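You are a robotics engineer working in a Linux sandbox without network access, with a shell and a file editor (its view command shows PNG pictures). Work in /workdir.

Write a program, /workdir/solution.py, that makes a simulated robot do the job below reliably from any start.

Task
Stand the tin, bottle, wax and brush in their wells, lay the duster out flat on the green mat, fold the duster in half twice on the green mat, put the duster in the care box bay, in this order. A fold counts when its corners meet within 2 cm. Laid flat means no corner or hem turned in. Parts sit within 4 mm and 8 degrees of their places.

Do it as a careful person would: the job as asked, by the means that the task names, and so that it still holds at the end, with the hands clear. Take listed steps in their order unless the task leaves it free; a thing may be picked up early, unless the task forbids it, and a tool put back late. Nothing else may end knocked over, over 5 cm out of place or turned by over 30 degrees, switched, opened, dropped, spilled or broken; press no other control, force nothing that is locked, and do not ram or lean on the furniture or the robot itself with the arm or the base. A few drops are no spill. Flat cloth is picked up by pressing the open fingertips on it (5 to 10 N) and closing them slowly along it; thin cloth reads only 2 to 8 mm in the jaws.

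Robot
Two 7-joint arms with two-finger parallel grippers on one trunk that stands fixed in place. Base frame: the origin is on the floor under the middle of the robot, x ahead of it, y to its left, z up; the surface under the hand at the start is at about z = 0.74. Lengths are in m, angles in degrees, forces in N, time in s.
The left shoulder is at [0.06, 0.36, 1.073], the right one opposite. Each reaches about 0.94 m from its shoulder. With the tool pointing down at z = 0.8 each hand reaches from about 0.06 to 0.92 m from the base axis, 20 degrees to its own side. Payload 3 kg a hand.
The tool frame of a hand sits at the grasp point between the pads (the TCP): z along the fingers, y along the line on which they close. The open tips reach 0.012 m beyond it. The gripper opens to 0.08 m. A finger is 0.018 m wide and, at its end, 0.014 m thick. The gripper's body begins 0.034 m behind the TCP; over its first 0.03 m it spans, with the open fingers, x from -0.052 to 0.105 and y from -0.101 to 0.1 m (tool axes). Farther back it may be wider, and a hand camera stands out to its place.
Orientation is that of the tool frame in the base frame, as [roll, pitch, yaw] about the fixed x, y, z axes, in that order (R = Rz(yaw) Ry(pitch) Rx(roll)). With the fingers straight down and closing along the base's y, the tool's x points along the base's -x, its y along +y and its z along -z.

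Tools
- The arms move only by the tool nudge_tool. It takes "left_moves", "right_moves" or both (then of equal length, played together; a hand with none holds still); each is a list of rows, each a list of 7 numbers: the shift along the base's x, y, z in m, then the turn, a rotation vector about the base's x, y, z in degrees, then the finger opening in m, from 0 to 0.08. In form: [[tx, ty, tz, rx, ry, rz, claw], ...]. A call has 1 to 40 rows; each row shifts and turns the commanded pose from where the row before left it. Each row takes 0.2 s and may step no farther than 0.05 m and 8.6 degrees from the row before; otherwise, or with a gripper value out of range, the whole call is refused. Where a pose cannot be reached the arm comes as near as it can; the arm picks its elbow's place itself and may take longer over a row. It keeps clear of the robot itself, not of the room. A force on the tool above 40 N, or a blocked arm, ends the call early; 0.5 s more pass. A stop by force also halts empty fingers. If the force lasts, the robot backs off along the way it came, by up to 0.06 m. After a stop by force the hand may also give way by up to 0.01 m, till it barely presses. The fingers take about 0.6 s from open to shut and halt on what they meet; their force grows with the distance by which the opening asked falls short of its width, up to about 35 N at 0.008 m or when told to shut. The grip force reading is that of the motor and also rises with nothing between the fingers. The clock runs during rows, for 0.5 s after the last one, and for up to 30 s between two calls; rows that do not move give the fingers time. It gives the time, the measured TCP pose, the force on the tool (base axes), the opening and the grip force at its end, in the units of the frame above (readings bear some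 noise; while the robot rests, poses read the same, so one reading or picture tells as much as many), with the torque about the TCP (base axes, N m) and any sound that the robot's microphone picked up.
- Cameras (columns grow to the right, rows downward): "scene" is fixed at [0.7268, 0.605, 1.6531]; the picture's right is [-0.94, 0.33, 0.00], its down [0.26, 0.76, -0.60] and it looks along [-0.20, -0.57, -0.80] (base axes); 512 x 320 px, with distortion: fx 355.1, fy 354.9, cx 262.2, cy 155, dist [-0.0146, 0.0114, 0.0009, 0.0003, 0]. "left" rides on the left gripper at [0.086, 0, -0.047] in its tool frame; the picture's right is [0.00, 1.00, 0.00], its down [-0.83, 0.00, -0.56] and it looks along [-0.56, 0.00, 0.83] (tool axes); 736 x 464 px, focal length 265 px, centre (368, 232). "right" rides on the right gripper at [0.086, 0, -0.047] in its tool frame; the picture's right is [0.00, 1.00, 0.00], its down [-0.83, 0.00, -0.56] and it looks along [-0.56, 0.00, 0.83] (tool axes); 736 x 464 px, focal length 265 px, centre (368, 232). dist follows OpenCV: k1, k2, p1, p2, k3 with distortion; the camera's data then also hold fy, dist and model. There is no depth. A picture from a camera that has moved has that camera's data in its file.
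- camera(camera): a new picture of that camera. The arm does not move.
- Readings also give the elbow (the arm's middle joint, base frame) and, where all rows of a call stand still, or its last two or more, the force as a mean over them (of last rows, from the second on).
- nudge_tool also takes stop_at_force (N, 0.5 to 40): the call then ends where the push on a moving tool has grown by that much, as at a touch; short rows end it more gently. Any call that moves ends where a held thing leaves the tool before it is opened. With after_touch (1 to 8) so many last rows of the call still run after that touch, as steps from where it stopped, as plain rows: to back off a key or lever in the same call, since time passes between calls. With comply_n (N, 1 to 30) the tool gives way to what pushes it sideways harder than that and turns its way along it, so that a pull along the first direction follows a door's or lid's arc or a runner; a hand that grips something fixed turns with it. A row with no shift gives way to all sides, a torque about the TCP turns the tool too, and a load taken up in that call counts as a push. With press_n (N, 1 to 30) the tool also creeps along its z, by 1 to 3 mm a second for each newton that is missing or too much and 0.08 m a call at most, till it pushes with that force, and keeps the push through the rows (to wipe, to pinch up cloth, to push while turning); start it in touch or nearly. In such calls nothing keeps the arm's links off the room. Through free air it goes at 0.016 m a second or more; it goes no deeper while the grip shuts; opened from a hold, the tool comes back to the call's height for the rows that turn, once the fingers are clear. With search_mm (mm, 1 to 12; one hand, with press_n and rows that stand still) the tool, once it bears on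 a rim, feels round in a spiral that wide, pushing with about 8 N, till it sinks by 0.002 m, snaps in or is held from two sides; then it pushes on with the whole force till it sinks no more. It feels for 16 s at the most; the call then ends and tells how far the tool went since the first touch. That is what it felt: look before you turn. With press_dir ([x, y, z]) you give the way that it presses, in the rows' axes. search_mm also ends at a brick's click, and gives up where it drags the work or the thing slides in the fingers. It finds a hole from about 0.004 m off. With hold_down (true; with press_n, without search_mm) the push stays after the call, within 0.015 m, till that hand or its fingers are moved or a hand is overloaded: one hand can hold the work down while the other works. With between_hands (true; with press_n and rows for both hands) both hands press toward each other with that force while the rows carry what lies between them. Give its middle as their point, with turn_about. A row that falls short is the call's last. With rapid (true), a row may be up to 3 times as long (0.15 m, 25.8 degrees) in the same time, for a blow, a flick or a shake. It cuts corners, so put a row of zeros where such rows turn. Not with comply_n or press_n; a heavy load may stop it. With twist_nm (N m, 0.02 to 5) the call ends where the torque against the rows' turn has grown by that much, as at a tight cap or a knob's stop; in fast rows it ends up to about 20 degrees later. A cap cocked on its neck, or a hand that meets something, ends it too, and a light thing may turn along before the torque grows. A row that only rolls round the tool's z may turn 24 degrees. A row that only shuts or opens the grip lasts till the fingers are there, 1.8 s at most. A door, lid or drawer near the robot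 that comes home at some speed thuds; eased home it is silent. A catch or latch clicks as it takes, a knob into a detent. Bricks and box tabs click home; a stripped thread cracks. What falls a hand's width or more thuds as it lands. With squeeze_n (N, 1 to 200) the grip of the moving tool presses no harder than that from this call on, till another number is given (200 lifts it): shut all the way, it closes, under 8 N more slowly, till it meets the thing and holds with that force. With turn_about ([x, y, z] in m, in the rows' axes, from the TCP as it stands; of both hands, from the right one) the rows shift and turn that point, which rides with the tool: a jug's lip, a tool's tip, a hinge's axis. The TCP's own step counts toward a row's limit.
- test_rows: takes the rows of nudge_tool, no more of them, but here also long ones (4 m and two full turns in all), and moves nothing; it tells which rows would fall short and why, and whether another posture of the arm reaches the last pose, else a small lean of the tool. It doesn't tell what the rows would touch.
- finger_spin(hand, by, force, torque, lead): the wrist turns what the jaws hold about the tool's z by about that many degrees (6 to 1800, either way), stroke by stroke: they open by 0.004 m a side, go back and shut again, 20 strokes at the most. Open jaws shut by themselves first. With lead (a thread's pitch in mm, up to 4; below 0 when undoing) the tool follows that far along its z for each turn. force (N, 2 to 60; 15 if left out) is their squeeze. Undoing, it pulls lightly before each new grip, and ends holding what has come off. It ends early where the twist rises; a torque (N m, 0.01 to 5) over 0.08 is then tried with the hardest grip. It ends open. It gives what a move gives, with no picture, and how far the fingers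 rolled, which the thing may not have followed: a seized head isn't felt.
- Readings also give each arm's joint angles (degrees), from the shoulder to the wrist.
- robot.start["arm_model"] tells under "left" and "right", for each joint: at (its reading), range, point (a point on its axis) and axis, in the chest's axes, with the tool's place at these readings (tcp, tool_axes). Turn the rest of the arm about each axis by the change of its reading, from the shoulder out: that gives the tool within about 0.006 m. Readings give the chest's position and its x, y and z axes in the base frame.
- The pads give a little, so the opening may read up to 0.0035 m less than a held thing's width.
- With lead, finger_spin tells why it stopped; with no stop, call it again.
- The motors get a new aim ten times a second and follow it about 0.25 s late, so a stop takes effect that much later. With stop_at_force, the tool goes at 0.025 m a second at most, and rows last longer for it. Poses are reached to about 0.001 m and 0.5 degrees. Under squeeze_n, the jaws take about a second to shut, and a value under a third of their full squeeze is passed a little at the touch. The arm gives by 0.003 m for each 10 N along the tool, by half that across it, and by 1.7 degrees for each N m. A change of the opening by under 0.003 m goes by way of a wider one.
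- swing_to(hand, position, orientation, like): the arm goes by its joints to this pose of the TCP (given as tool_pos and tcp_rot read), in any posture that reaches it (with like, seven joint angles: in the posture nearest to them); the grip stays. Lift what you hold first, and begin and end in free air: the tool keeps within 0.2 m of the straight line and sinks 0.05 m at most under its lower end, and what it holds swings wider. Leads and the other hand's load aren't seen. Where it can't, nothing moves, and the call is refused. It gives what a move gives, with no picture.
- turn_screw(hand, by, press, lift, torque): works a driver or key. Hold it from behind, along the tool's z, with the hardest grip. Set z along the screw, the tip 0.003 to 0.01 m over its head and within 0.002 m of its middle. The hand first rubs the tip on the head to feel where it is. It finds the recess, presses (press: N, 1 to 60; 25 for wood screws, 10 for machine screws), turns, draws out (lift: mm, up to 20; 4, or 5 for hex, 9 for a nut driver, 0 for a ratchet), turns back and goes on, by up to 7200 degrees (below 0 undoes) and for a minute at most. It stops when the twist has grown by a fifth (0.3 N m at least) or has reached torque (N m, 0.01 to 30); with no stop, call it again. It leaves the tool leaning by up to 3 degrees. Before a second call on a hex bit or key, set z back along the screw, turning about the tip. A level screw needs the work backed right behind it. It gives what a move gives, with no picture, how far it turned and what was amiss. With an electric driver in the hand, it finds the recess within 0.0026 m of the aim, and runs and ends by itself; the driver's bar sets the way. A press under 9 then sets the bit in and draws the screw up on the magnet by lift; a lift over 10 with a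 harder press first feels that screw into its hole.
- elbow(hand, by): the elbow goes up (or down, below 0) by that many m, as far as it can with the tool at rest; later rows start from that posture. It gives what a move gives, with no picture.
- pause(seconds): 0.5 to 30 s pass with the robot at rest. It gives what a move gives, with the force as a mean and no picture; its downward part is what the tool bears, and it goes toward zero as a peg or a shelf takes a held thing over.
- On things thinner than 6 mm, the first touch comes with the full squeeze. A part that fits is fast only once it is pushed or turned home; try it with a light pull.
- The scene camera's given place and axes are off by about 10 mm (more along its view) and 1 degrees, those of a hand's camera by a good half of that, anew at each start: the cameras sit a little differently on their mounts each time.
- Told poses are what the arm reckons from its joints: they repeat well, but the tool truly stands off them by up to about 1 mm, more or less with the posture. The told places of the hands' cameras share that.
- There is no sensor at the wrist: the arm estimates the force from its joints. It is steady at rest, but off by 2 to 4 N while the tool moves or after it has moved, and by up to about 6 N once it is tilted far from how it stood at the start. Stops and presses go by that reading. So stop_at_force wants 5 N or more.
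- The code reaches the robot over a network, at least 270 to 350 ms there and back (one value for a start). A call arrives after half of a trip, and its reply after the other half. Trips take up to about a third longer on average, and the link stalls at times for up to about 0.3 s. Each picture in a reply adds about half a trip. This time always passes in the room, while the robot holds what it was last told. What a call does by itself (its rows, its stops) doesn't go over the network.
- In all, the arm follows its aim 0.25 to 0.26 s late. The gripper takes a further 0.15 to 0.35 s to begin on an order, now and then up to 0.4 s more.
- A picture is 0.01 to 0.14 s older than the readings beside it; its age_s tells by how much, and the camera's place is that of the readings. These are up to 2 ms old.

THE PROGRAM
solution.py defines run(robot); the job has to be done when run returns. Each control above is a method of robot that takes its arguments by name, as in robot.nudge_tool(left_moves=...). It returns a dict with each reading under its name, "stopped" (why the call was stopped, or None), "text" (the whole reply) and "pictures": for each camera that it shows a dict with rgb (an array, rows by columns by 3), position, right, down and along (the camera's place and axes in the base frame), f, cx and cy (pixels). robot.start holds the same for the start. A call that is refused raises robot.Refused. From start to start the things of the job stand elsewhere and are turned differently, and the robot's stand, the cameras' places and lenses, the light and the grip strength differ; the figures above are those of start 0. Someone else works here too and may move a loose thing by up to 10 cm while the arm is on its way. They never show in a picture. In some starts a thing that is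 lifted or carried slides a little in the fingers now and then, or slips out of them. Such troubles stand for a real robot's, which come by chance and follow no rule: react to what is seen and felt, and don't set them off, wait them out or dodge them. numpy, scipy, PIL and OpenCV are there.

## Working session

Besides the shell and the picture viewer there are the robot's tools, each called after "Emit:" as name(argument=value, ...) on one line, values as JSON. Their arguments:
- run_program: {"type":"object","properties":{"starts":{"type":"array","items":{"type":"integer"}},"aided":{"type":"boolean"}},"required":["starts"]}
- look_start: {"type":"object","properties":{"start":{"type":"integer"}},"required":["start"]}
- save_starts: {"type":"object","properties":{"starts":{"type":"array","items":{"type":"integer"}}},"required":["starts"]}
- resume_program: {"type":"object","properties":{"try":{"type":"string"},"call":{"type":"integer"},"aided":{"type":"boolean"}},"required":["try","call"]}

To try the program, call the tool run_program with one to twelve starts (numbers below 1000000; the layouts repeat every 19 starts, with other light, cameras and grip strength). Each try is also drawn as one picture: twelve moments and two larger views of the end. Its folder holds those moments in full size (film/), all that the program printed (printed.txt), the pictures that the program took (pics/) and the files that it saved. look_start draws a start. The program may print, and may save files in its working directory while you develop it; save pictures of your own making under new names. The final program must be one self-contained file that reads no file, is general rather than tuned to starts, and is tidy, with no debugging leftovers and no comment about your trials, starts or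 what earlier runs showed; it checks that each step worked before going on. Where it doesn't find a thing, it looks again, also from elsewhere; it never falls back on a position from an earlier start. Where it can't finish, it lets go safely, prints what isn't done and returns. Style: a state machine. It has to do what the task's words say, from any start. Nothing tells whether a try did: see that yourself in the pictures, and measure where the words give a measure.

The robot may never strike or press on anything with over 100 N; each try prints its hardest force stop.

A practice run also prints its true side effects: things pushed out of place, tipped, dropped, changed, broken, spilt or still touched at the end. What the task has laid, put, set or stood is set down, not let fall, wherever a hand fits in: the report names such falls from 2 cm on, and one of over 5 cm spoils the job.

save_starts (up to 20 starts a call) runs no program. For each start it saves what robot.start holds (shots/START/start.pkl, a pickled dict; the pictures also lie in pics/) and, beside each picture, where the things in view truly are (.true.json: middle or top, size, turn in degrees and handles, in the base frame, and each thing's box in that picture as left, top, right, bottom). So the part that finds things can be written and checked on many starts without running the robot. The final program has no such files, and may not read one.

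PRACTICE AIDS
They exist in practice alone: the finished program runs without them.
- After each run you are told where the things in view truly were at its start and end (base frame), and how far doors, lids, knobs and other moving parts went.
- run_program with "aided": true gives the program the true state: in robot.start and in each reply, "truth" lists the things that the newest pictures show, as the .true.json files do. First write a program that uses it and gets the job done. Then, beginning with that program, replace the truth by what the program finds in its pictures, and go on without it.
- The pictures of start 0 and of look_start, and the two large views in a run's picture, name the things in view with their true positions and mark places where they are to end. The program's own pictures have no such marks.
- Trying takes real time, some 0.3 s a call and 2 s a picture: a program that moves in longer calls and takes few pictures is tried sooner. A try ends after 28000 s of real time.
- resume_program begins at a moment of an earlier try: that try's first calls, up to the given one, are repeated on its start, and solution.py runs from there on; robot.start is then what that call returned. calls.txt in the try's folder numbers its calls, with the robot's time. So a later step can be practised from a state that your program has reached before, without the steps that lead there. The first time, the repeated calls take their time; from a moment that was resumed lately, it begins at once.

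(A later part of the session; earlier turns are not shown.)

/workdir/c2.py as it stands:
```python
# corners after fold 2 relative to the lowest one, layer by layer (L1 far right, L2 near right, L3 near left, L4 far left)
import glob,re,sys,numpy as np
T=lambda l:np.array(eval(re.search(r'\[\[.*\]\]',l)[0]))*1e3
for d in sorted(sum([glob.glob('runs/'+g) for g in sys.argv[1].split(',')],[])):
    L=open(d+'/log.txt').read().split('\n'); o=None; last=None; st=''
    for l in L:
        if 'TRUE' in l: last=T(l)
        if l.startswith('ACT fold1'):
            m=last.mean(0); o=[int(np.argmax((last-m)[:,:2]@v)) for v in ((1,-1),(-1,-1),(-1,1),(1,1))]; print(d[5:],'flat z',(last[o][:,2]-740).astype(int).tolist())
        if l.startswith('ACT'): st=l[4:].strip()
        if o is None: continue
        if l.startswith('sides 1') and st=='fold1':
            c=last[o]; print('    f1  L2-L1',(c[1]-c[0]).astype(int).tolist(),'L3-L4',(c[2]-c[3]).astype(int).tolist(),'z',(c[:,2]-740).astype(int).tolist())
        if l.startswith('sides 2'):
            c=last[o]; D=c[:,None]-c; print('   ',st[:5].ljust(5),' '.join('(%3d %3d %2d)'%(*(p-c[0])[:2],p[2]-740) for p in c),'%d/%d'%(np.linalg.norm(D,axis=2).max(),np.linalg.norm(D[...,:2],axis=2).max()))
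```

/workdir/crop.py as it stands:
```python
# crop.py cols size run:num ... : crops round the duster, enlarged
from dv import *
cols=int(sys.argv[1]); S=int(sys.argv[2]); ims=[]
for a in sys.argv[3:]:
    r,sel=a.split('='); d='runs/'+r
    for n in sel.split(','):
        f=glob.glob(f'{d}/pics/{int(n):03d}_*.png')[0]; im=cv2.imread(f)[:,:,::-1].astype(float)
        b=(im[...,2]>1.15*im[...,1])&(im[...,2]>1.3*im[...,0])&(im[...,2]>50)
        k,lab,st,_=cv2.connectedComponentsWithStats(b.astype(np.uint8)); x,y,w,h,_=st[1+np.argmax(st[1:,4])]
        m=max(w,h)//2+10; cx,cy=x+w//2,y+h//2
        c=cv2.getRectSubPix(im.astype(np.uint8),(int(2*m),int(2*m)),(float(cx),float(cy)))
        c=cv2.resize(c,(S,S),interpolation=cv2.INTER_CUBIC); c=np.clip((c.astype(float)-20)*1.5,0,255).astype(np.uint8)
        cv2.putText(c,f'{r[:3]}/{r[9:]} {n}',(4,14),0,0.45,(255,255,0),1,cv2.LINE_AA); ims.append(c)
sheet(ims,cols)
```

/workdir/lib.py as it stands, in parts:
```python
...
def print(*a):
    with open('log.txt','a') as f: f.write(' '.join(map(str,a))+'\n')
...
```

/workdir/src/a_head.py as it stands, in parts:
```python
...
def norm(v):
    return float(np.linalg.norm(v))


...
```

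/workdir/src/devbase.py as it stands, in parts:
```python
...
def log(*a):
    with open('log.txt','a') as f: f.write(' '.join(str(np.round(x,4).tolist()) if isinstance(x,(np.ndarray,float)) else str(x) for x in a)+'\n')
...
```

```bash
cd /workdir; python3 c2.py '056_*' | cut -c1-230
```

```text
056_start102 flat z [14, 12, 4, 10]
    f1  L2-L1 [-11, 13, 12] L3-L4 [1, 7, 5] z [1, 13, 6, 1]
056_start102 flat z [15, 14, 6, 9]
    f1  L2-L1 [-11, 21, 13] L3-L4 [-1, 12, 5] z [1, 14, 6, 1]
056_start102 flat z [1, 1, 5, 10]
    f1  L2-L1 [-2, -5, 5] L3-L4 [-3, -7, 5] z [9, 14, 10, 5]
    fold2 (  0   0  8) (  0  -5 12) (-10  11  6) ( -5  14 12) 19/19
    smoot (  0   0  5) (  1  -4  8) (-10  12  4) (-10  16 11) 23/22
    smoot (  0   0  5) (  1  -4  8) (-10  12  4) (-10  16 11) 23/22
    stow  (  0   0 12) (  1  -3 15) ( -9  14 12) ( -9  21 19) 26/26
056_start109 flat z [1, 1, 12, 11]
    f1  L2-L1 [0, -7, 1] L3-L4 [-2, -10, 18] z [5, 6, 19, 1]
056_start113 flat z [14, 6, 12, 17]
    f1  L2-L1 [-1, -2, 4] L3-L4 [-1, -9, 13] z [1, 5, 14, 1]
    fold2 (  0   0  1) ( -1  -3  2) ( -3  -2  4) ( -3  10 23) 24/13
    smoot (  0   0  1) ( -1  -3  2) ( -5  -1  2) ( -4   0 12) 11/5
    smoot (  0   0  1) ( -1  -3  2) ( -5  -1  2) ( -4   0 12) 11/5
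    stow  (  0   0  7) (  1  -2  8) ( -3   3 10) ( -2   5 18) 12/7
056_start123 flat z [6, 1, 5, 13]
    f1  L2-L1 [-2, 8, 0] L3-L4 [1, 3, 5] z [1, 1, 6, 1]
    fold2 (  0   0  1) ( -2   7  2) ( -4  -2  6) ( 11  28 26) 39/33
    smoot (  0   0  1) ( -2   7  2) ( -4  -2  4) (  0   7 18) 18/9
    smoot (  0   0  1) ( -2   7  2) ( -4  -2  4) (  0   7 18) 18/9
    stow  (  0   0  7) (  0   3  9) (  5   5 15) (  5  18 27) 27/18
056_start125 flat z [9, 3, 2, 16]
    f1  L2-L1 [2, -5, 3] L3-L4 [-3, -7, 4] z [2, 5, 5, 1]
    fold2 (  0   0  1) (  2  -5  3) ( -1  -7  5) (  2   2 20) 19/9
    smoot (  0   0  1) (  1  -5  3) ( -4  -7  5) ( -2  -5 13) 13/8
    smoot (  0   0  1) (  1  -5  3) ( -4  -7  5) ( -2  -5 13) 13/8
    stow  (  0   0  7) (  3  -3  9) ( -2  -3 11) ( -1   0 19) 12/5
056_start127 flat z [15, 1, 1, 1]
    f1  L2-L1 [-1, -5, 5] L3-L4 [3, -5, 2] z [1, 6, 3, 1]
    fold2 (  0   0  1) (  0  -5  2) ( -2  -3 18) (  0   9 23) 25/14
    smoot (  0   0  1) (  0  -6  2) ( -5  -5 10) ( -4  -2 13) 12/7
    smoot (  0   0  1) (  0  -6  2) ( -5  -5 10) ( -4  -2 13) 12/7
    stow  (  0   0  7) (  4  -3  9) (  2   0 17) (  3   4 21) 14/7
056_start129 flat z [1, 1, 5, 15]
    f1  L2-L1 [-3, 4, 5] L3-L4 [-3, -3, 7] z [4, 9, 8, 1]
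056_start131 flat z [7, 1, 6, 4]
    f1  L2-L1 [-1, 3, 1] L3-L4 [1, 3, 5] z [1, 2, 8, 3]
    fold2 (  0   0  1) ( -2   2  3) ( -2   2 18) ( -5  18 25) 30/18
    smoot (  0   0  1) ( -2   2  3) ( -3  -2 12) (-14  15 12) 23/20
    smoot (  0   0  1) ( -2   2  3) ( -3  -2 12) (-14  15 12) 23/20
056_start131 flat z [1, 18, 1, 1]
    f1  L2-L1 [13, 5, 19] L3-L4 [-2, -5, -1] z [3, 22, 4, 5]
    fold2 (  0   0  1) ( 11  -9  3) (  0  -8  8) (  4   5 20) 23/15
    smoot (  0   0  1) ( 11  -9  3) ( -2  -7  7) ( -1  -2  9) 15/14
    smoot (  0   0  1) ( 11  -9  3) ( -2  -7  7) ( -1  -2  9) 15/14
    stow  (  0   0  7) ( 12  -7 16) (  0   2 16) (  0   7 17) 18/18
056_start43 flat z [1, 1, 6, 3]
    f1  L2-L1 [-4, 11, 0] L3-L4 [1, 6, 2] z [1, 1, 6, 4]
    fold2 (  0   0  1) ( -5   8  1) (  2  -2 16) (  9  29 33) 44/31
    smoot (  0   0  1) ( -5   7  1) (  1  -6  8) ( -2   2 11) 15/14
    smoot (  0   0  1) ( -5   7  1) (  1  -6  8) ( -2   2 11) 15/14
    stow  (  0   0  7) (  0   5  8) (  7  -4 18) (  4   6 18) 15/11
056_start96 flat z [7, 1, 1, 3]
    f1  L2-L1 [-3, -2, 1] L3-L4 [-3, -6, -3] z [1, 2, 4, 7]
```

```bash
cd /workdir; cat > t_w.py <<'E'
import glob,re,numpy as np
for d in sorted(glob.glob('runs/05[0-9]_start*')):
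    L=open(d+'/log.txt').read().split('\n')
    for i,l in enumerate(L):
        if l.startswith('ACT fold2'):
            seg=[]
            for m in L[i+1:]:
                if m.startswith('ACT'): break
                seg.append(m)
            w=[m for m in seg if m.startswith('pinched')]
            if not w: continue
            j=seg.index(w[0]); calls=[m for m in seg[:j] if m.startswith('#') and ' t=' in m]
            def P(m): return np.array(eval(re.search(r'right (\[[^\]]*\])',m)[1])), eval(re.search(r' F (\[[^\]]*\])',m)[1])
            p0,F0=P(calls[-2]); p1,F1=P(calls[-1])
            tr=[m for m in seg if 'TRUE' in m]
            c=np.array(eval(re.search(r'\[\[.*\]\]',tr[-1])[0]))*1e3; D=np.linalg.norm((c[:,None]-c)[...,:2],axis=2).max()
            sh=[m for m in seg if m.startswith('shift')][0]
            prev=[m for m in L[:i] if m.startswith('sides')][-1]
            print(d[5:].replace('start',''),re.sub(r'(\.\d)\d+',r'\1',w[0].split('[')[1].split(']')[0]),'xy%d'%D,'p',p0[:2].round(2),'dz %.1f'%((p1-p0)[2]*1e3),'z %.1f'%(p1[2]*1e3-740),'F0',F0,'F1',F1,sh.split(']')[1][1:],'L'+sh.split()[-1],len(calls))
E
python3 t_w.py | sort -k2 -n | sed 's/, /,/g' | cut -c1-140 | awk 'NR%2==0 || $2>7'
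```

```text
055_50 2.5 xy290 p [0.51 0.01] dz -4.0 z 14.3 F0 [-2.0,1.9,1.8] F1 [-1.9,4.2,8.4] [-12,38 L3 3
055_44 2.8 xy295 p [0.46 0.  ] dz -3.7 z 14.5 F0 [-1.2,-1.1,0.6] F1 [-1.2,2.1,6.9] [-12,37 L2 3
051_68 3.1 xy15 p [ 0.55 -0.02] dz -3.8 z 13.8 F0 [0.5,1.3,-0.2] F1 [1.2,3.7,7.2] [-12,37 L2 3
056_123 3.1 xy33 p [ 0.55 -0.12] dz -2.8 z 13.5 F0 [0.9,0.0,-0.3] F1 [-1.6,3.7,8.3] [-12,38 L2 3
051_30 3.3 xy17 p [ 0.55 -0.02] dz -3.1 z 13.9 F0 [-2.2,-1.3,-1.1] F1 [-0.5,1.1,9.2] [-13,37 L3 3
056_43 3.3 xy31 p [0.56 0.03] dz -2.8 z 14.2 F0 [2.5,-1.0,-0.1] F1 [2.4,1.6,8.1] [-12,37 L3 3
056_131 3.5 xy18 p [0.55 0.03] dz -3.2 z 14.2 F0 [-1.1,-0.7,1.2] F1 [-1.0,3.0,6.6] [-13,37 L3 3
055_38 4.3 xy21 p [0.56 0.06] dz -3.6 z 14.2 F0 [0.3,1.3,0.9] F1 [1.3,3.2,7.7] [-12,37 L2 3
055_48 5.3 xy15 p [ 0.61 -0.12] dz -3.6 z 13.6 F0 [-1.1,-1.6,-1.4] F1 [-1.1,2.8,9.6] [-12,38 L3 3
055_56 5.4 xy18 p [ 0.46 -0.04] dz -4.7 z 13.5 F0 [-1.7,-0.3,-0.5] F1 [-0.8,2.6,7.4] [-12,38 L2 3
051_11 6.1 xy11 p [ 0.54 -0.02] dz -3.1 z 13.8 F0 [2.0,1.1,1.4] F1 [0.4,3.3,7.7] [-13,37 L2 3
055_42 6.3 xy27 p [0.5  0.06] dz -3.7 z 13.7 F0 [2.8,0.4,0.7] F1 [1.5,2.7,8.3] [-12,38 L2 3
051_27 6.5 xy14 p [ 0.49 -0.05] dz -2.8 z 14.0 F0 [-0.4,-0.8,1.4] F1 [-0.2,2.2,7.0] [-12,38 L3 3
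055_52 6.5 xy13 p [0.6  0.03] dz -4.0 z 13.5 F0 [-1.3,-0.7,-0.5] F1 [-0.8,1.4,7.2] [-12,37 L2 3
056_127 6.5 xy14 p [ 0.5  -0.04] dz -4.2 z 14.0 F0 [0.8,0.4,-0.5] F1 [1.0,3.7,8.7] [-11,38 L2 3
056_109 8.0 xy283 p [0.6  0.02] dz -4.3 z 13.6 F0 [1.4,1.0,1.0] F1 [1.1,3.7,7.7] [-15,35 L4 3
056_109 8.2 xy295 p [0.6  0.03] dz -2.6 z 13.8 F0 [1.2,0.1,0.7] F1 [0.9,2.9,8.4] [-12,38 L2 3
055_42 8.8 xy211 p [0.5  0.06] dz -3.7 z 13.8 F0 [1.8,-0.3,0.9] F1 [1.4,3.3,6.1] [-14,36 L3 3
055_44 9.5 xy219 p [0.46 0.01] dz -4.6 z 14.3 F0 [-1.0,-0.6,0.6] F1 [-1.1,3.8,8.7] [-12,38 L2 3
052_49 11.0 xy52 p [ 0.54 -0.02] dz -2.9 z 14.3 F0 [0.7,2.1,-0.1] F1 [-0.5,3.0,7.3] [-12,38 L2 3
054_49 11.2 xy23 p [ 0.54 -0.02] dz -3.5 z 14.3 F0 [0.8,1.4,-0.2] F1 [0.3,3.2,7.0] [-12,38 L3 3
056_129 11.2 xy283 p [ 0.55 -0.02] dz -4.9 z 13.3 F0 [0.1,-1.6,1.0] F1 [0.0,-0.5,7.1] [-13,36 L4 3
056_129 11.5 xy291 p [ 0.55 -0.02] dz -3.5 z 13.8 F0 [-0.4,-1.5,0.6] F1 [-3.2,0.8,9.8] [-11,38 L3 3
056_96 11.5 xy277 p [ 0.51 -0.  ] dz -3.5 z 13.7 F0 [1.6,2.0,-0.1] F1 [-1.1,1.5,9.4] [-14,36 L4 3
056_96 11.5 xy286 p [0.51 0.  ] dz -3.8 z 14.2 F0 [-0.4,0.6,-0.5] F1 [-0.3,2.7,5.4] [-12,38 L2 3
051_49 11.9 xy15 p [ 0.55 -0.02] dz -2.5 z 14.1 F0 [-0.3,1.8,-0.4] F1 [-0.3,3.3,6.8] [-12,38 L3 3
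```

```bash
cd /workdir; for d in $(ls -d runs/05[156]_start* | sort -V); do python3 - $d <<'E'
import sys,re,collections
d=sys.argv[1]; L=open(d+'/log.txt').read().split('\n'); act=None; W=collections.defaultdict(list)
for l in L:
    if l.startswith('ACT'): act=l.split()[1]
    if l.startswith('pinched'): W[act]+= [round(x,1) for x in eval(l[8:l.index(']')+1])]
if W['fold2']: print(d[5:].replace('start',''),'F2',W['fold2'],'F1',W['fold1'][-4:],'hem',W['hem'][-4:],'stow',W['stow'])
E
done | sed 's/, /,/g'
```

```text
051_11 F2 [6.1] F1 [2.1,2.1] hem [2.4,2.7,2.4,2.4] stow [6.2]
051_27 F2 [6.5] F1 [2.2,2.5] hem [2.9,3.2] stow [6.8]
051_30 F2 [3.3] F1 [2.2,2.2] hem [2.4,2.6] stow [4.2]
051_46 F2 [2.3,3.0] F1 [2.3,2.1] hem [3.0,2.3,3.2,2.3] stow [3.7]
051_49 F2 [11.9] F1 [2.4,2.2] hem [2.2,2.4,2.4,2.4] stow [4.4]
051_65 F2 [3.4] F1 [2.2,2.2] hem [] stow [5.3]
051_68 F2 [3.1] F1 [2.2,2.2] hem [2.5,2.5,2.5,2.5] stow [3.7]
051_87 F2 [6.1] F1 [2.2,2.5] hem [3.2,2.9] stow [6.5]
055_38 F2 [4.3] F1 [2.4,2.4] hem [3.1,2.4,2.6,2.7] stow [4.3]
055_39 F2 [6.5] F1 [2.2,2.2] hem [] stow [3.2]
055_40 F2 [4.2] F1 [2.6,2.6] hem [2.9,2.2] stow [4.3]
055_41 F2 [5.4] F1 [2.1,2.1] hem [2.4,2.1] stow [3.0]
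055_42 F2 [8.8,6.3] F1 [2.6,2.6,2.4,2.6] hem [2.9,2.6,1.9,2.6] stow [3.2]
055_44 F2 [2.8,2.8,9.5] F1 [2.1,8.4,2.4,2.4] hem [2.8,2.8] stow [4.9]
055_48 F2 [5.3] F1 [2.1,2.1] hem [2.3,2.5,3.2,2.7] stow [4.4]
055_50 F2 [2.5,3.1] F1 [1.9,1.9] hem [2.2,2.8] stow [3.7]
055_52 F2 [6.5] F1 [2.2,2.4] hem [7.2,2.4] stow [2.9]
055_54 F2 [6.8] F1 [2.2,2.2] hem [6.2,2.5,6.2,2.5] stow [3.1]
055_56 F2 [5.4] F1 [2.4,2.4] hem [2.4,2.7,2.4,2.4] stow [4.9]
056_43 F2 [3.3] F1 [2.4,2.4] hem [2.4,2.4] stow [5.4]
056_96 F2 [11.5,11.5] F1 [2.2,2.2] hem [2.2,2.2,9.2,2.2] stow []
056_102 F2 [4.4] F1 [2.2,2.2,2.2,2.2] hem [8.9,3.0,2.6,2.6] stow [4.8]
056_109 F2 [8.2,8.0] F1 [2.5,2.5] hem [8.6,4.8,3.2,2.7] stow []
056_113 F2 [6.5] F1 [2.3,2.3] hem [2.7,2.5,2.5,2.7] stow [6.3]
056_123 F2 [3.1] F1 [2.3,2.3] hem [2.5,2.5] stow [3.6]
056_125 F2 [5.6] F1 [2.2,2.2] hem [2.2,0.0,2.0,2.5] stow [4.5]
056_127 F2 [6.5] F1 [2.7,2.0] hem [2.7,3.1] stow [4.4]
056_129 F2 [11.5,11.2] F1 [2.2,2.2] hem [2.5,2.2,2.2,1.9] stow []
056_131 F2 [3.5,3.2] F1 [2.3,2.3,2.3,2.3] hem [2.3,2.1,2.1,1.8] stow [4.6]
```

```bash
cd /workdir; cat > t_f2.py <<'E'
import glob,re,numpy as np
def sp(x):
    c=np.array(eval(re.search(r'\[\[.*\]\]',x)[0]))*1e3; D=c[:,None]-c
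    return np.linalg.norm(D,axis=2).max(),np.linalg.norm(D[...,:2],axis=2).max()
for d in sorted(glob.glob('runs/05[1-9]_start*')):
    L=open(d+'/log.txt').read().split('\n'); last=None; cur=None; act=None; pic=None
    def flush():
        if cur and 'smooth' in cur:
            s=cur['smooth']; t=cur.get('stow')
            print('%-8s'%d[5:].replace('start',''),'sm %2d/%2d'%s[0],s[1],s[2],'| stow' ,'%2d/%2d'%t[0] if t else '',t[1] if t else '',t[2] if t else '')
    for l in L:
        if ' pic ' in l: pic=l.split()[2][:3]
        if 'TRUE' in l: last=l
        if l.startswith('ACT'):
            act=l.split()[1]
            if act=='fold2': flush(); cur={}
            if act in('hem','tip','drag'): flush(); cur=None
        if l.startswith('sides 2') and cur is not None:
            a=re.findall(r'\[[^\]]*\]',l); cur[act]=(sp(last),str([round(x) for x in eval(a[0])])+a[1]+'r'+l.split()[-1],pic)
    flush()
E
python3 t_f2.py | sed 's/, /,/g' | sort -k3
```

```text
055_39   sm 10/ 5 [5,1,0,3][5,3,3,3]r0 230 | stow 11/ 7 [3,0,-12,-6][5,5,2,-2]r0 242
056_113  sm 11/ 5 [4,4,1,0][3,3,7,2]r0 269 | stow 12/ 7 [4,2,-12,-7][4,5,3,1]r0 281
056_127  sm 12/ 7 [4,3,0,2][4,2,6,2]r0 211 | stow 14/ 7 [2,0,-11,-2][5,4,2,0]r2 223
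055_54   sm 12/ 7 [4,4,1,-1][2,3,4,3]r0 377 | stow 19/12 [3,1,-8,-8][3,6,3,-2]r0 389
055_50   sm 13/ 5 [1,2,1,3][4,0,4,4]r0 267 | stow 12/ 8 [3,-2,-9,-2][6,5,2,1]r0 280
055_52   sm 13/ 5 [6,-1,1,4][3,3,1,4]r0 246 | stow 13/10 [1,2,-6,-4][4,3,6,-1]r0 259
056_125  sm 13/ 8 [0,1,0,3][3,1,7,2]r0 252 | stow 12/ 5 [8,2,-19,-5][6,6,4,-1]r0 264
055_56   sm 14/ 8 [3,3,0,1][4,5,3,2]r0 233 | stow 14/ 9 [0,0,-7,-1][3,5,3,2]r0 246
055_40   sm 15/10 [-2,3,3,0][2,-1,9,1]r0 235 | stow 16/13 [11,0,-21,-11][5,5,3,-7]r3 247
056_43   sm 15/14 [4,-1,1,2][3,5,3,3]r0 265 | stow 15/11 [10,0,-13,-4][6,8,2,2]r0 277
056_131  sm 15/14 [5,4,1,3][4,3,5,4]r0 306 | stow 18/18 [10,1,-11,-1][4,13,0,1]r0 318
054_49   sm 16/13 [4,-2,1,2][5,1,2,3]r3] 129 | stow   
055_48   sm 16/13 [4,3,-9,-10][5,4,5,2]r0 378 | stow 19/16 [4,7,-18,-17][5,6,6,-1]r3 390
055_38   sm 18/ 8 [5,0,0,2][3,3,2,4]r0 396 | stow 21/11 [3,2,-8,-9][2,6,3,-1]r0 408
056_123  sm 18/ 9 [3,3,1,3][3,3,4,3]r0 221 | stow 27/18 [5,-2,-8,0][7,2,4,1]r369 233
055_41   sm 19/ 8 [1,-2,1,3][3,3,3,3]r0 273 | stow 22/11 [1,1,-10,-9][3,6,2,-1]r0 285
056_131  sm 23/20 [4,15,3,3][2,11,7,3]r0 212 | stow   
056_102  sm 23/22 [6,9,-2,4][4,11,2,2]r0 446 | stow 26/26 [13,-3,-16,-4][5,11,2,1]r0 458
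055_42   sm 29/29 [3,4,0,2][3,4,5,2]r0 356 | stow 12/ 9 [5,5,-19,-9][5,8,3,-4]r223 368
055_44   sm 32/32 [9,6,-3,-7][8,11,3,3]r18 249 | stow 52/51 [-52,9,-21,2][-1,22,-1,1]r18 261
```

```bash
cd /workdir; python3 - <<'E'
import re
for s in (122,109,131):
  L=open(f'/workdir/runs/056_start{s}/log.txt').read().split('\n'); pic=tr=None; prev=None; print('==',s); n=0
  for l in L:
    if l.startswith('#'): n=l.split()[0]
    if ' pic ' in l: pic=l.split()[2][:3]
    if 'TRUE' in l: tr=l
    if l.startswith('sides 0') and l!=prev:
        prev=l; a=re.findall(r'\[[^\]]*\]',l); fill=float(l.split(']')[1].split()[0])
        if fill>0.85:
            c=eval(re.search(r'\[\[.*\]\]',tr)[0]); c.sort(key=lambda p:(p[0]>sum(q[0] for q in c)/4, -p[1] if p[0]<sum(q[0] for q in c)/4 else p[1]))
            print(n,pic,[round(x) for x in eval(a[0])],a[1],tr.split('TRUE')[1].split('[[')[0],[round(p[2]*1e3-740) for p in c],end=' ')
    if l.startswith('ACT') or l.startswith('turn out'): print(l[:30])
E
```

```text
== 122
ACT tip [0.5393, -0.0955] [0.6
ACT hem [0.673, -0.0643] [0.53
ACT tip [0.6941, -0.0714] [0.5
ACT hem [0.5325, -0.2292] [0.6
#151 188 [-9, -5, -17, -6] [4, 4, 5, 30]  0.95  [1, 1, 8, 9] ACT turn out
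turn out right [0.7292, -0.047
#157 195 [-1, -3, -12, -7] [4, 5, 5, 25]  0.97  [1, 1, 2, 9] ACT turn out
turn out right [0.7668, -0.009
#163 202 [-9, -2, -27, -7] [3, 6, 4, 13]  0.93  [1, 1, 5, 13] ACT hem [0.5387, -0.0371] [0.5
#179 219 [-14, 2, -5, -7] [22, 5, 2, 6]  0.96  [1, 11, 1, 7] ACT turn out
turn out right [0.4648, -0.049
#185 226 [-11, -1, -2, -8] [22, 5, 2, 5]  0.96  [13, 1, 1, 6] ACT turn out
turn out right [0.4245, -0.006
#191 233 [-13, 0, -22, -9] [22, 4, 5, -2]  0.92  [13, 1, 1, 12] ACT hem [0.3807, -0.0044] [0.3
#207 250 [-9, -7, -13, -4] [8, 31, 7, 22]  0.95  [4, 1, 5, 5] ACT turn out
turn out right [0.463, -0.3233
#213 257 [-7, -7, -10, -10] [6, 29, 6, 23]  0.95  [4, 1, 7, 5] ACT turn out
turn out right [0.4138, -0.374
#221 265 [-3, -11, -39, -6] [6, 31, 17, 25]  0.91  [1, 1, 7, 5] ACT hem [0.3661, -0.1814] [0.3
#236 281 [-14, 3, -3, -12] [24, 3, 5, 2]  0.96  [14, 6, 1, 16] ACT turn out
turn out right [0.4681, -0.032
#242 288 [-7, -1, -1, -12] [26, 2, 3, 0]  0.97  [16, 6, 1, 16] ACT turn out
turn out right [0.4304, 0.01]
#248 295 [-16, 1, -28, -13] [19, 2, 6, -5]  0.89  [16, 7, 1, 6] ACT hem [0.3867, 0.0093] [0.37
#263 311 [-1, 1, -16, -10] [5, 6, 1, 20]  0.97  [1, 10, 14, 2] ACT turn out
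turn out right [0.7459, -0.045
#269 317 [-3, -2, -8, -6] [3, 5, 0, 16]  0.99  [1, 10, 24, 2] ACT turn out
turn out right [0.768, -0.0233
#275 324 [-3, -2, -6, -5] [2, 5, -1, 14]  0.97  [1, 10, 26, 2] ACT hem [0.5127, -0.0406] [0.5
#290 340 [-12, -1, 0, -7] [21, 3, 2, 1]  0.97  [16, 2, 3, 13] ACT turn out
turn out right [0.4636, -0.043
#296 346 [-10, -4, -1, -7] [22, 1, 3, -1]  0.97  [16, 6, 3, 14] ACT turn out
turn out right [0.4163, 0.0039
#302 352 [-14, -3, -23, -8] [18, 1, 5, -4]  0.91  [16, 6, 3, 3] ACT hem [0.3777, 0.0013] [0.37
#317 368 [0, -3, -16, -10] [5, 5, 0, 20]  0.96  [1, 15, 5, 1] ACT turn out
turn out right [0.7377, -0.043
#323 375 [-3, -4, -5, -5] [2, 4, -2, 11]  0.99  [1, 12, 20, 1] ACT slide
#329 381 [-2, -1, -8, -7] [3, 5, -1, 14]  0.97  [1, 12, 19, 1] ACT turn out
turn out right [0.7459, -0.031
#335 388 [-2, -2, -5, -4] [3, 4, -2, 14]  0.99  [1, 12, 18, 1] ACT hem [0.5017, -0.0469] [0.5
#351 405 [-5, -3, -2, -1] [15, 1, 2, 0]  0.98  [17, 5, 1, 12] ACT turn out
turn out right [0.462, -0.032]
#357 411 [-4, -6, -3, -3] [13, -1, 2, -1]  0.97  [17, 9, 1, 12] ACT turn out
turn out right [0.4356, -0.004
#363 417 [-4, -6, -3, -2] [13, -1, 3, -2]  0.98  [17, 9, 1, 12] == 109
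ACT tip [0.7163, -0.0702] [0.8
ACT tip [0.6512, -0.0239] [0.7
ACT tip [0.597, -0.0813] [0.78
ACT hem [0.6364, -0.1743] [0.7
ACT tip [0.5931, -0.086] [0.78
ACT tip [0.6722, -0.1494] [0.7
ACT tip [0.6566, 0.0295] [0.77
ACT tip [0.5936, -0.1734] [0.7
#212 257 [-9, -24, -13, -9] [1, 3, 2, 11]  0.93  [17, 16, 12, 5] ACT stretch
#224 270 [-2, -14, -10, -6] [2, 9, 1, 10]  0.96  [16, 17, 3, 3] ACT slide
#230 277 [-9, -6, -12, -12] [-1, 5, -2, 6]  0.94  [10, 16, 1, 8] ACT stretch
#238 285 [-7, -6, -3, -8] [-2, 7, -3, 13]  0.97  [10, 17, 1, 6] ACT turn out
turn out left [0.849, 0.0431]
#246 294 [-5, -8, -3, -8] [-1, 8, -1, 8]  0.97  [9, 17, 1, 5] ACT stretch
#254 303 [-11, -16, -7, -12] [0, 1, -2, 3]  0.94  [8, 17, 1, 7] ACT hem [0.5895, 0.0313] [0.59
#269 319 [-2, -2, -15, -12] [1, 3, 5, -3]  0.96  [1, 1, 11, 11] ACT stretch
#277 327 [-1, 0, -6, -7] [2, 2, 6, -3]  0.99  [1, 1, 12, 11] ACT fold1
ACT fold2
ACT fold2
== 131
ACT tip [0.6725, -0.0862] [0.7
ACT tip [0.7393, 0.0243] [0.63
ACT hem [0.4924, -0.0259] [0.5
#131 165 [-2, -5, -9, -1] [3, 3, 3, 3]  0.98  [7, 1, 4, 6] ACT fold1
ACT fold2
ACT smooth
ACT unfold
ACT tip [0.5865, -0.0176] [0.6
ACT hem [0.5226, -0.0946] [0.5
#216 259 [-7, -9, -7, -3] [2, 4, 4, 4]  0.97  [1, 18, 1, 1] ACT fold1
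ACT fold2
ACT smooth
ACT stow
```

```bash
cd /workdir; python3 crop.py 4 360 056_start122=188,195,202,219,226,233,250,281,311,317,340,405 && echo ok
```

```text
ok
```

View /workdir/v/m.png

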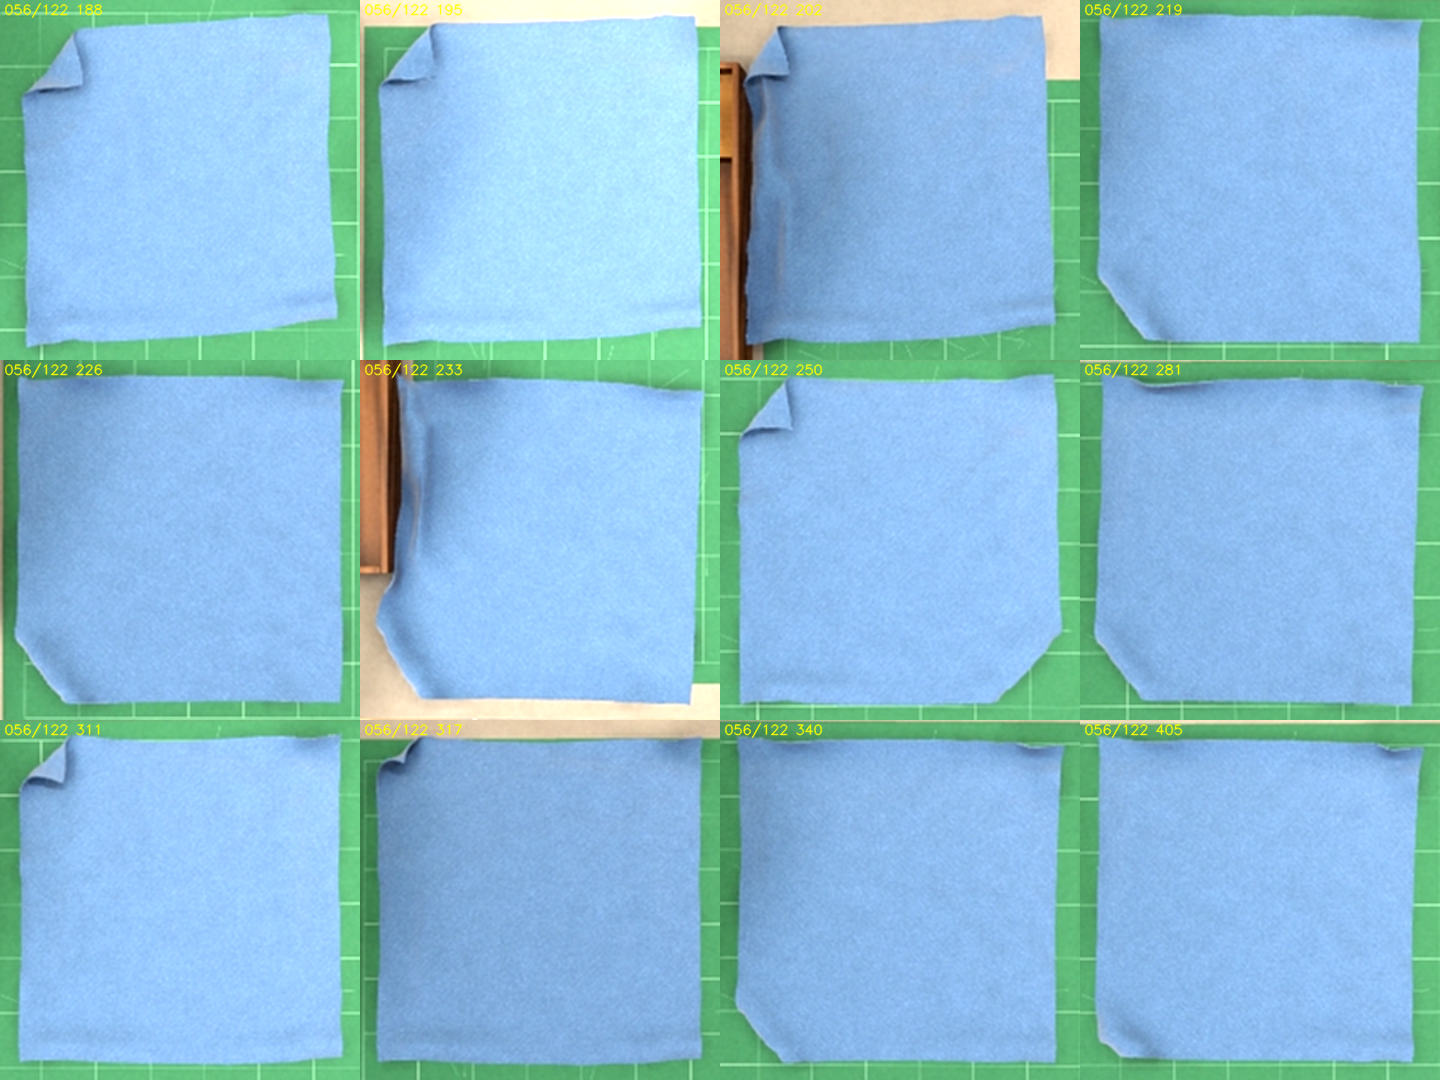

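```bash
cd /workdir; cat > t_sk.py <<'E'
import glob,re,numpy as np
for d in sorted(glob.glob('runs/05[6-9]_start*')):
    L=open(d+'/log.txt').read().split('\n'); sk=None; pend=None; sides=None
    for l in L:
        if l.startswith('sides 0'): sides=[round(x) for x in eval(re.findall(r'\[[^\]]*\]',l)[0])]
        if l.startswith('stretch'):
            a=l.split(); pend=(sk,sides,float(a[1]),float(a[2]),float(a[3]))
        if l.startswith('skew'):
            sk=float(l.split()[1])
            if pend:
                s0,sd,ins,sl,mo=pend; print(d[5:].replace('start',''),'diag' if abs(s0)>5 else 'side','inset',ins,'pull %.0f'%(0.6*sl+mo),'skew %.0f -> %.0f'%(s0,sk),'chg %.0f'%((s0-sk)*np.sign(s0)),sd,sides); pend=None
E
python3 t_sk.py | sort -k2,2 -k6,6n | sed 's/, /,/g'; grep -n -E 'ACT|^#[0-9]+ (t=|pic)' runs/056_start123/log.txt | grep -B2 -E 'ACT (smooth|stow|fold2)' | cut -c1-60;  grep -E '^#15[0-2] ' runs/056_start122/log.txt | cut -c1-50; grep -n -E 'ACT|^#[0-9]+ (t=|pic)' runs/056_start129/log.txt | grep -B2 -E 'ACT (fold2)' | cut -c1-60; cat src/x3.py
```

```text
056_109 diag inset 0.05 pull 11 skew -7 -> -2 chg 5 [-9,-24,-13,-9] [-2,-14,-10,-6]
056_129 diag inset 0.05 pull 11 skew 6 -> -1 chg 8 [-9,-6,-8,-3] [-7,-5,-4,-2]
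056_105 diag inset 0.09 pull 12 skew -8 -> 6 chg 14 [-5,-4,-6,-2] [-2,-4,-9,-2]
056_102 diag inset 0.05 pull 13 skew 10 -> 4 chg 6 [-6,-2,-24,-28] [-2,-5,-16,-13]
056_109 diag inset 0.05 pull 14 skew 11 -> 2 chg 9 [-2,-2,-15,-12] [-1,0,-6,-7]
056_123 diag inset 0.05 pull 14 skew -11 -> -2 chg 9 [-7,-2,-6,-2] [-2,-2,-1,-1]
056_102 diag inset 0.05 pull 15 skew 13 -> 2 chg 11 [-10,-3,-8,-9] [-4,-3,-2,-2]
056_102 diag inset 0.05 pull 17 skew 5 -> -10 chg 16 [-8,-3,-3,-5] [-6,-11,-7,-5]
056_105 diag inset 0.05 pull 17 skew 6 -> -11 chg 17 [-2,-4,-9,-2] [-7,-5,-5,-9]
056_109 diag inset 0.05 pull 23 skew -15 -> 9 chg 24 [-9,-6,-12,-12] [-7,-6,-3,-8]
056_102 diag inset 0.05 pull 27 skew -10 -> 13 chg 23 [-6,-11,-7,-5] [-9,-9,-5,-9]
056_102 diag inset 0.05 pull 28 skew 12 -> -15 chg 27 [-6,-7,-8,-12] [-6,-17,-16,-5]
056_105 diag inset 0.11 pull 28 skew -11 -> 13 chg 24 [-7,-5,-5,-9] [-8,-7,-10,-10]
056_109 diag inset 0.05 pull 28 skew 11 -> -27 chg 38 [-5,-8,-3,-8] [-11,-16,-7,-12]
056_102 side inset 0.05 pull 15 skew 4 -> 5 chg -1 [-5,-5,-13,-4] [-8,-3,-3,-5]
056_105 side inset 0.09 pull 15 skew 1 -> 3 chg -1 [-2,-1,-13,0] [-2,-3,-3,-1]
056_102 side inset 0.05 pull 24 skew 4 -> 12 chg -8 [-2,-5,-16,-13] [-6,-7,-8,-12]
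341:#150 t=432.3 r=935 right [0.5499, -0.2788, 1.0761] rot [
342:#151 pic 188_right.png
346:ACT fold2
--
362:#160 t=462.5 r=1013 right [0.5515, -0.2801, 1.0752] rot 
363:#161 pic 200_right.png
367:ACT smooth
--
397:#179 t=524.6 r=1148 right [0.5515, -0.2787, 1.0762] rot 
398:#180 pic 221_right.png
403:ACT stow
#150 t=402.6 r=889 right [0.4526, -0.1785, 1.0765]
#151 pic 188_right.png
#152 t=411.6 r=899 right [0.6763, -0.1003, 0.8143]
678:#315 t=888.1 r=2107 right [0.5526, -0.1816, 1.0761] rot 
679:#316 pic 367_right.png
683:ACT fold2
--
709:#330 t=933.0 r=2184 right [0.5513, -0.1802, 1.0759] rot 
710:#331 pic 383_right.png
714:ACT fold2
def rel(msg):
    dev_pic(robot,'right'); c=np.array(robot.truth['duster']['own_corners']); log('STEP',msg,'w',round(A.width('right')*1e3,1),'z',round((A.pose('right').p[2]-.74)*1e3,1),((c-c0)*1e3).round().astype(int).tolist(),round(cdist(c,c).max()*1e3))
def grip(p,out,J,lean,press,anchor,z=0.0045):
    global c0
    R=turn(lean*left_of(out))@tool(wrap(bearing(out)+90,180))
    pose=on_tiptoe(Pose(p,R),J,TABLE_Z+z)
    A.move(*A.overhead(right=raised(pose,0.05)),{'right_jaw':J,'rows':3})
    A.move({'right':raised(pose,0.012)},{'right':pose,'step':0.004},step=0.02)
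    c0=np.array(robot.truth['duster']['own_corners'])
    opt=dict(press_n=press,press_dir=[0,0,-1]) if press else {}
    A.feel({'right':None,'rows':4},**opt); rel(f'pressed J{J} lean{lean} press{press} anchor{anchor}')
    s=A.aim['right']; n=int(J/0.004)
    for ks in (range(1,n//2+1),range(n//2+1,n+1)):
        A.feel(*[{'right':s.p-anchor*k/n*J/2*out+0.0003*(k%2)*left_of(out),'right_jaw':(1-k/n)*J} for k in ks],{'right':None,'rows':2},**opt); rel('closed')
    C.holds={'right':Hold(pose,Bite(J,0,4,0.001))}
def drag(way):
    for k,(p,yaw) in enumerate(way):
        C.carry([{'right':(p,yaw)}],0.025)
        if k in (0,len(way)-2): rel('drag')
    C.let_go(); rel('released')
C.look(); nl,nr,fr,fl=C.outline.quadrangle(); box=C.bench.box; bay=placed(box,BAY_MIDDLE); X,Y=box.R[:,0],box.R[:,1]
if V['kind']=='edge':
    J,g,lean,press,anchor=V['cfg']; out=unit(nl-nr); p=nl+V.get('ss',0.45)*(fl-nl)
    grip(p+(g-J/2)*out,out,J,lean,press,anchor); L=0.155-(J-g); foot=bay-0.0775*Y-0.007*X; z=TABLE_Z+V.get('low',0.07); st=A.pose('right').p
    drag([(at_height(st+0.04*Y,z),0),(at_height(foot+0.02*Y,z),0),(at_height(foot+(L-0.02)*Y,z-0.01),0),(foot+(L+0.005)*Y+0.02*UP,0)])
else:
    J,inset,zz,press=V['cfg']; d=unit(fl-nr)
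    grip(fl-inset*d,left_of(d),J,0,press,0,zz); z=TABLE_Z+V.get('low',0.07); st=A.pose('right').p; yaw=yaw_of(A.aim['right']); D=unit(X+Y)
    end=bay+(0.11-inset)*D
    drag([(at_height(st+0.03*d,z),yaw),(at_height(end-0.19*D,z),yaw),(at_height(end-0.04*D,z-0.01),yaw),(end+0.02*UP,yaw)])
C.look(placed(box,BAY_MIDDLE-[0.04,0,FLOOR_Z]))
```

```bash
cd /workdir; python3 crop.py 4 360 056_start123=200,221,233 055_start38=396,408 055_start41=273,285 056_start102=446 && grep -A1 -E '^rubbed' runs/056_start123/log.txt | tail -9 | cut -c1-200
```

```text
--
rubbed [[-1.0, 2.5, 3.1]] None
   TRUE 0.27 [[0.507, -0.408, 0.741], [0.505, -0.401, 0.742], [0.503, -0.41, 0.745], [0.52, -0.396, 0.766]] top 0.766 all 31
--
rubbed [[0.8, 1.1, 3.5]] None
   TRUE 0.27 [[0.507, -0.41, 0.741], [0.505, -0.403, 0.743], [0.502, -0.412, 0.745], [0.509, -0.404, 0.757]] top 0.757 all 17
--
rubbed [[0.0, 1.2, 4.2]] None
   TRUE 0.27 [[0.507, -0.411, 0.741], [0.505, -0.405, 0.742], [0.503, -0.413, 0.743], [0.504, -0.407, 0.745]] top 0.754 all 8
```

View /workdir/v/m.png

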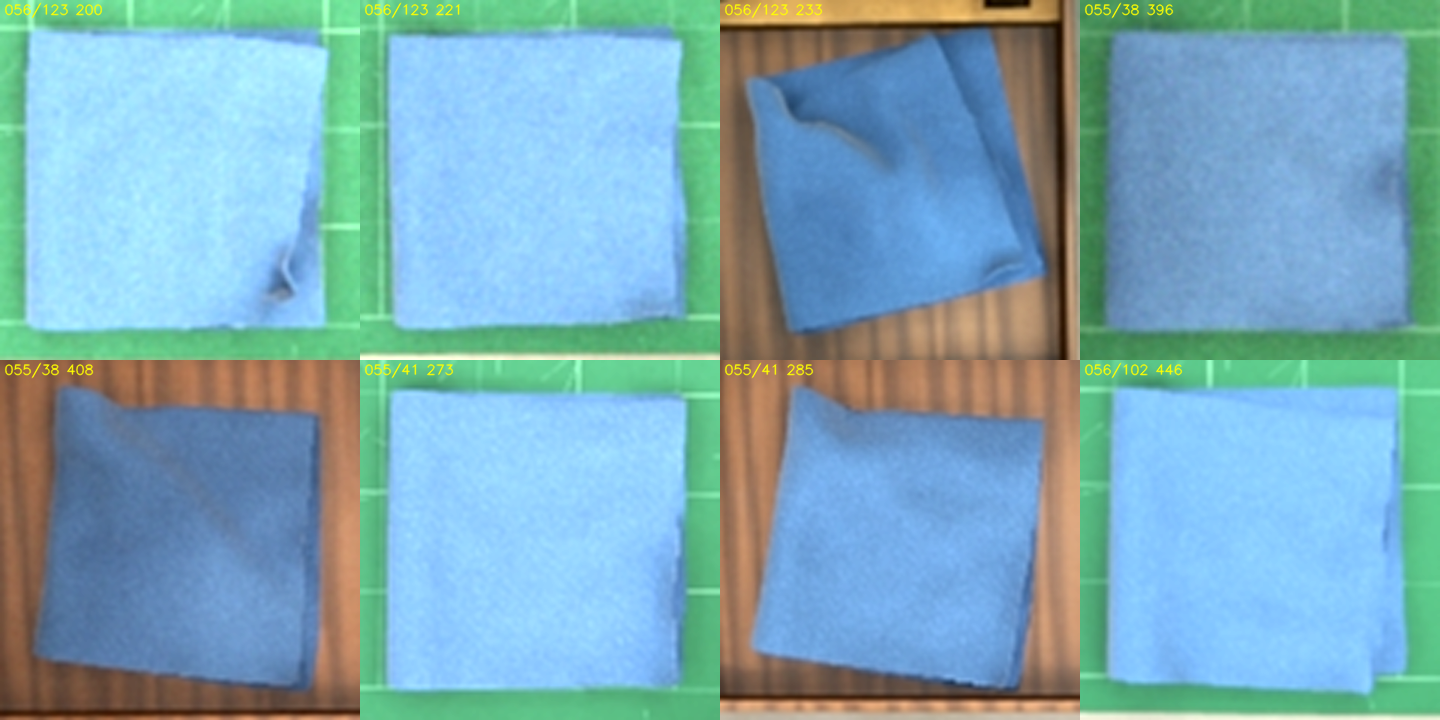

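```bash
cd /workdir; for m in g_seat h_cloth i_job e_plan; do cp src/$m.py src/old10_$m.py; done; sed -n 1,60p src/e_plan.py; cat lib_sub.py
```

```text
# ------------------------------------------------------------------ planning a transfer

Obstacle = namedtuple("Obstacle", "pose half is_round")
Transfer = namedtuple("Transfer", "cost hand pick place goal width")
CARRY_Z = 0.78
RELEASE_GAP = 0.006


HAND_BODY = np.vstack([lattice((-0.021, -0.101, -0.036), (0.021, 0.101, -0.036), (3, 15, 1)),
                       lattice((-0.027, -0.101, -0.1), (0.027, 0.101, -0.056), (2, 15, 3)),
                       lattice((-0.052, -0.02, -0.074), (-0.035, 0.02, -0.034), (2, 3, 3)),
                       lattice((0.072, -0.018, -0.07), (0.105, 0.018, -0.034), (2, 3, 2)),
                       lattice((0.035, 0, -0.075), (0.06, 0, -0.075), (3, 1, 1))])
FINGER = np.vstack([lattice((-0.009, 0, -0.006), (0.009, 0.014, 0.012), (3, 3, 3)),
                    lattice((-0.011, 0.006, -0.034), (0.011, 0.026, -0.02), (2, 3, 2))])


def hand_points(jaw):
    finger = FINGER + [0, jaw / 2, 0]
    return np.vstack([finger, finger * [1, -1, 1], HAND_BODY])


def arm_balls(hand, pose):
    """Centres of balls of 0.058 m radius that hold the wrist and the forearm."""
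    wrist = wrist_of(hand, pose)
    return np.vstack([placed(pose, [(0, 0, -0.15), (0, 0, -WRIST_TO_TCP)]),
                      np.linspace(wrist, elbow_of(hand, wrist), 9)[:6]])


def gap_to(obstacles, points):
    """Least distance from the points to the table and the obstacles, below zero inside."""
    points = points.reshape(-1, 3)
    gap = points[:, 2].min() - TABLE_Z
    for pose, half, is_round in obstacles:
        local = abs((points - pose.p) @ pose.R)
        if is_round:
            local[:, 0], local[:, 1] = np.hypot(local[:, 0], local[:, 1]), 0
        out = local - half
        gap = min(gap, (np.linalg.norm(np.maximum(out, 0), axis=1) + np.minimum(out.max(1), 0)).min())
    return gap


def part_obstacles(part, pose):
    return [Obstacle(Pose(placed(pose, (solid.min(0) + solid.max(0)) / 2), pose.R),
                     np.ptp(solid, axis=0) / 2, part.is_round) for solid in part.solids]


def box_obstacles(box):
    x, y = BOX_HALF
    blocks = [((-x, -y, 0), (x, y, FLOOR_Z)), ((INSERT_X, -y, 0), (x, y, INSERT_Z)),
              ((-x, -y, 0), (BOX_WALL - x, y, RIM_Z)), ((x - BOX_WALL, -y, 0), (x, y, RIM_Z)),
              ((-x, -y, 0), (x, BOX_WALL - y, RIM_Z)), ((-x, y - BOX_WALL, 0), (x, y, RIM_Z))]
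    return [Obstacle(Pose(placed(box, (low + high) / 2), box.R), (high - low) / 2, False)
            for low, high in np.array(blocks)]


def spun(pose, yaws):
    return [Pose(pose.p, turn(yaw * UP) @ pose.R) for yaw in yaws]
def sub(p,*pairs):
    p=p if p.startswith('/') else f'/workdir/src/{p}.py'
    s=open(p).read()
    for a,b in pairs:
        assert s.count(a)==1,(p,a,s.count(a))
        s=s.replace(a,b)
    open(p,'w').write(s)
```

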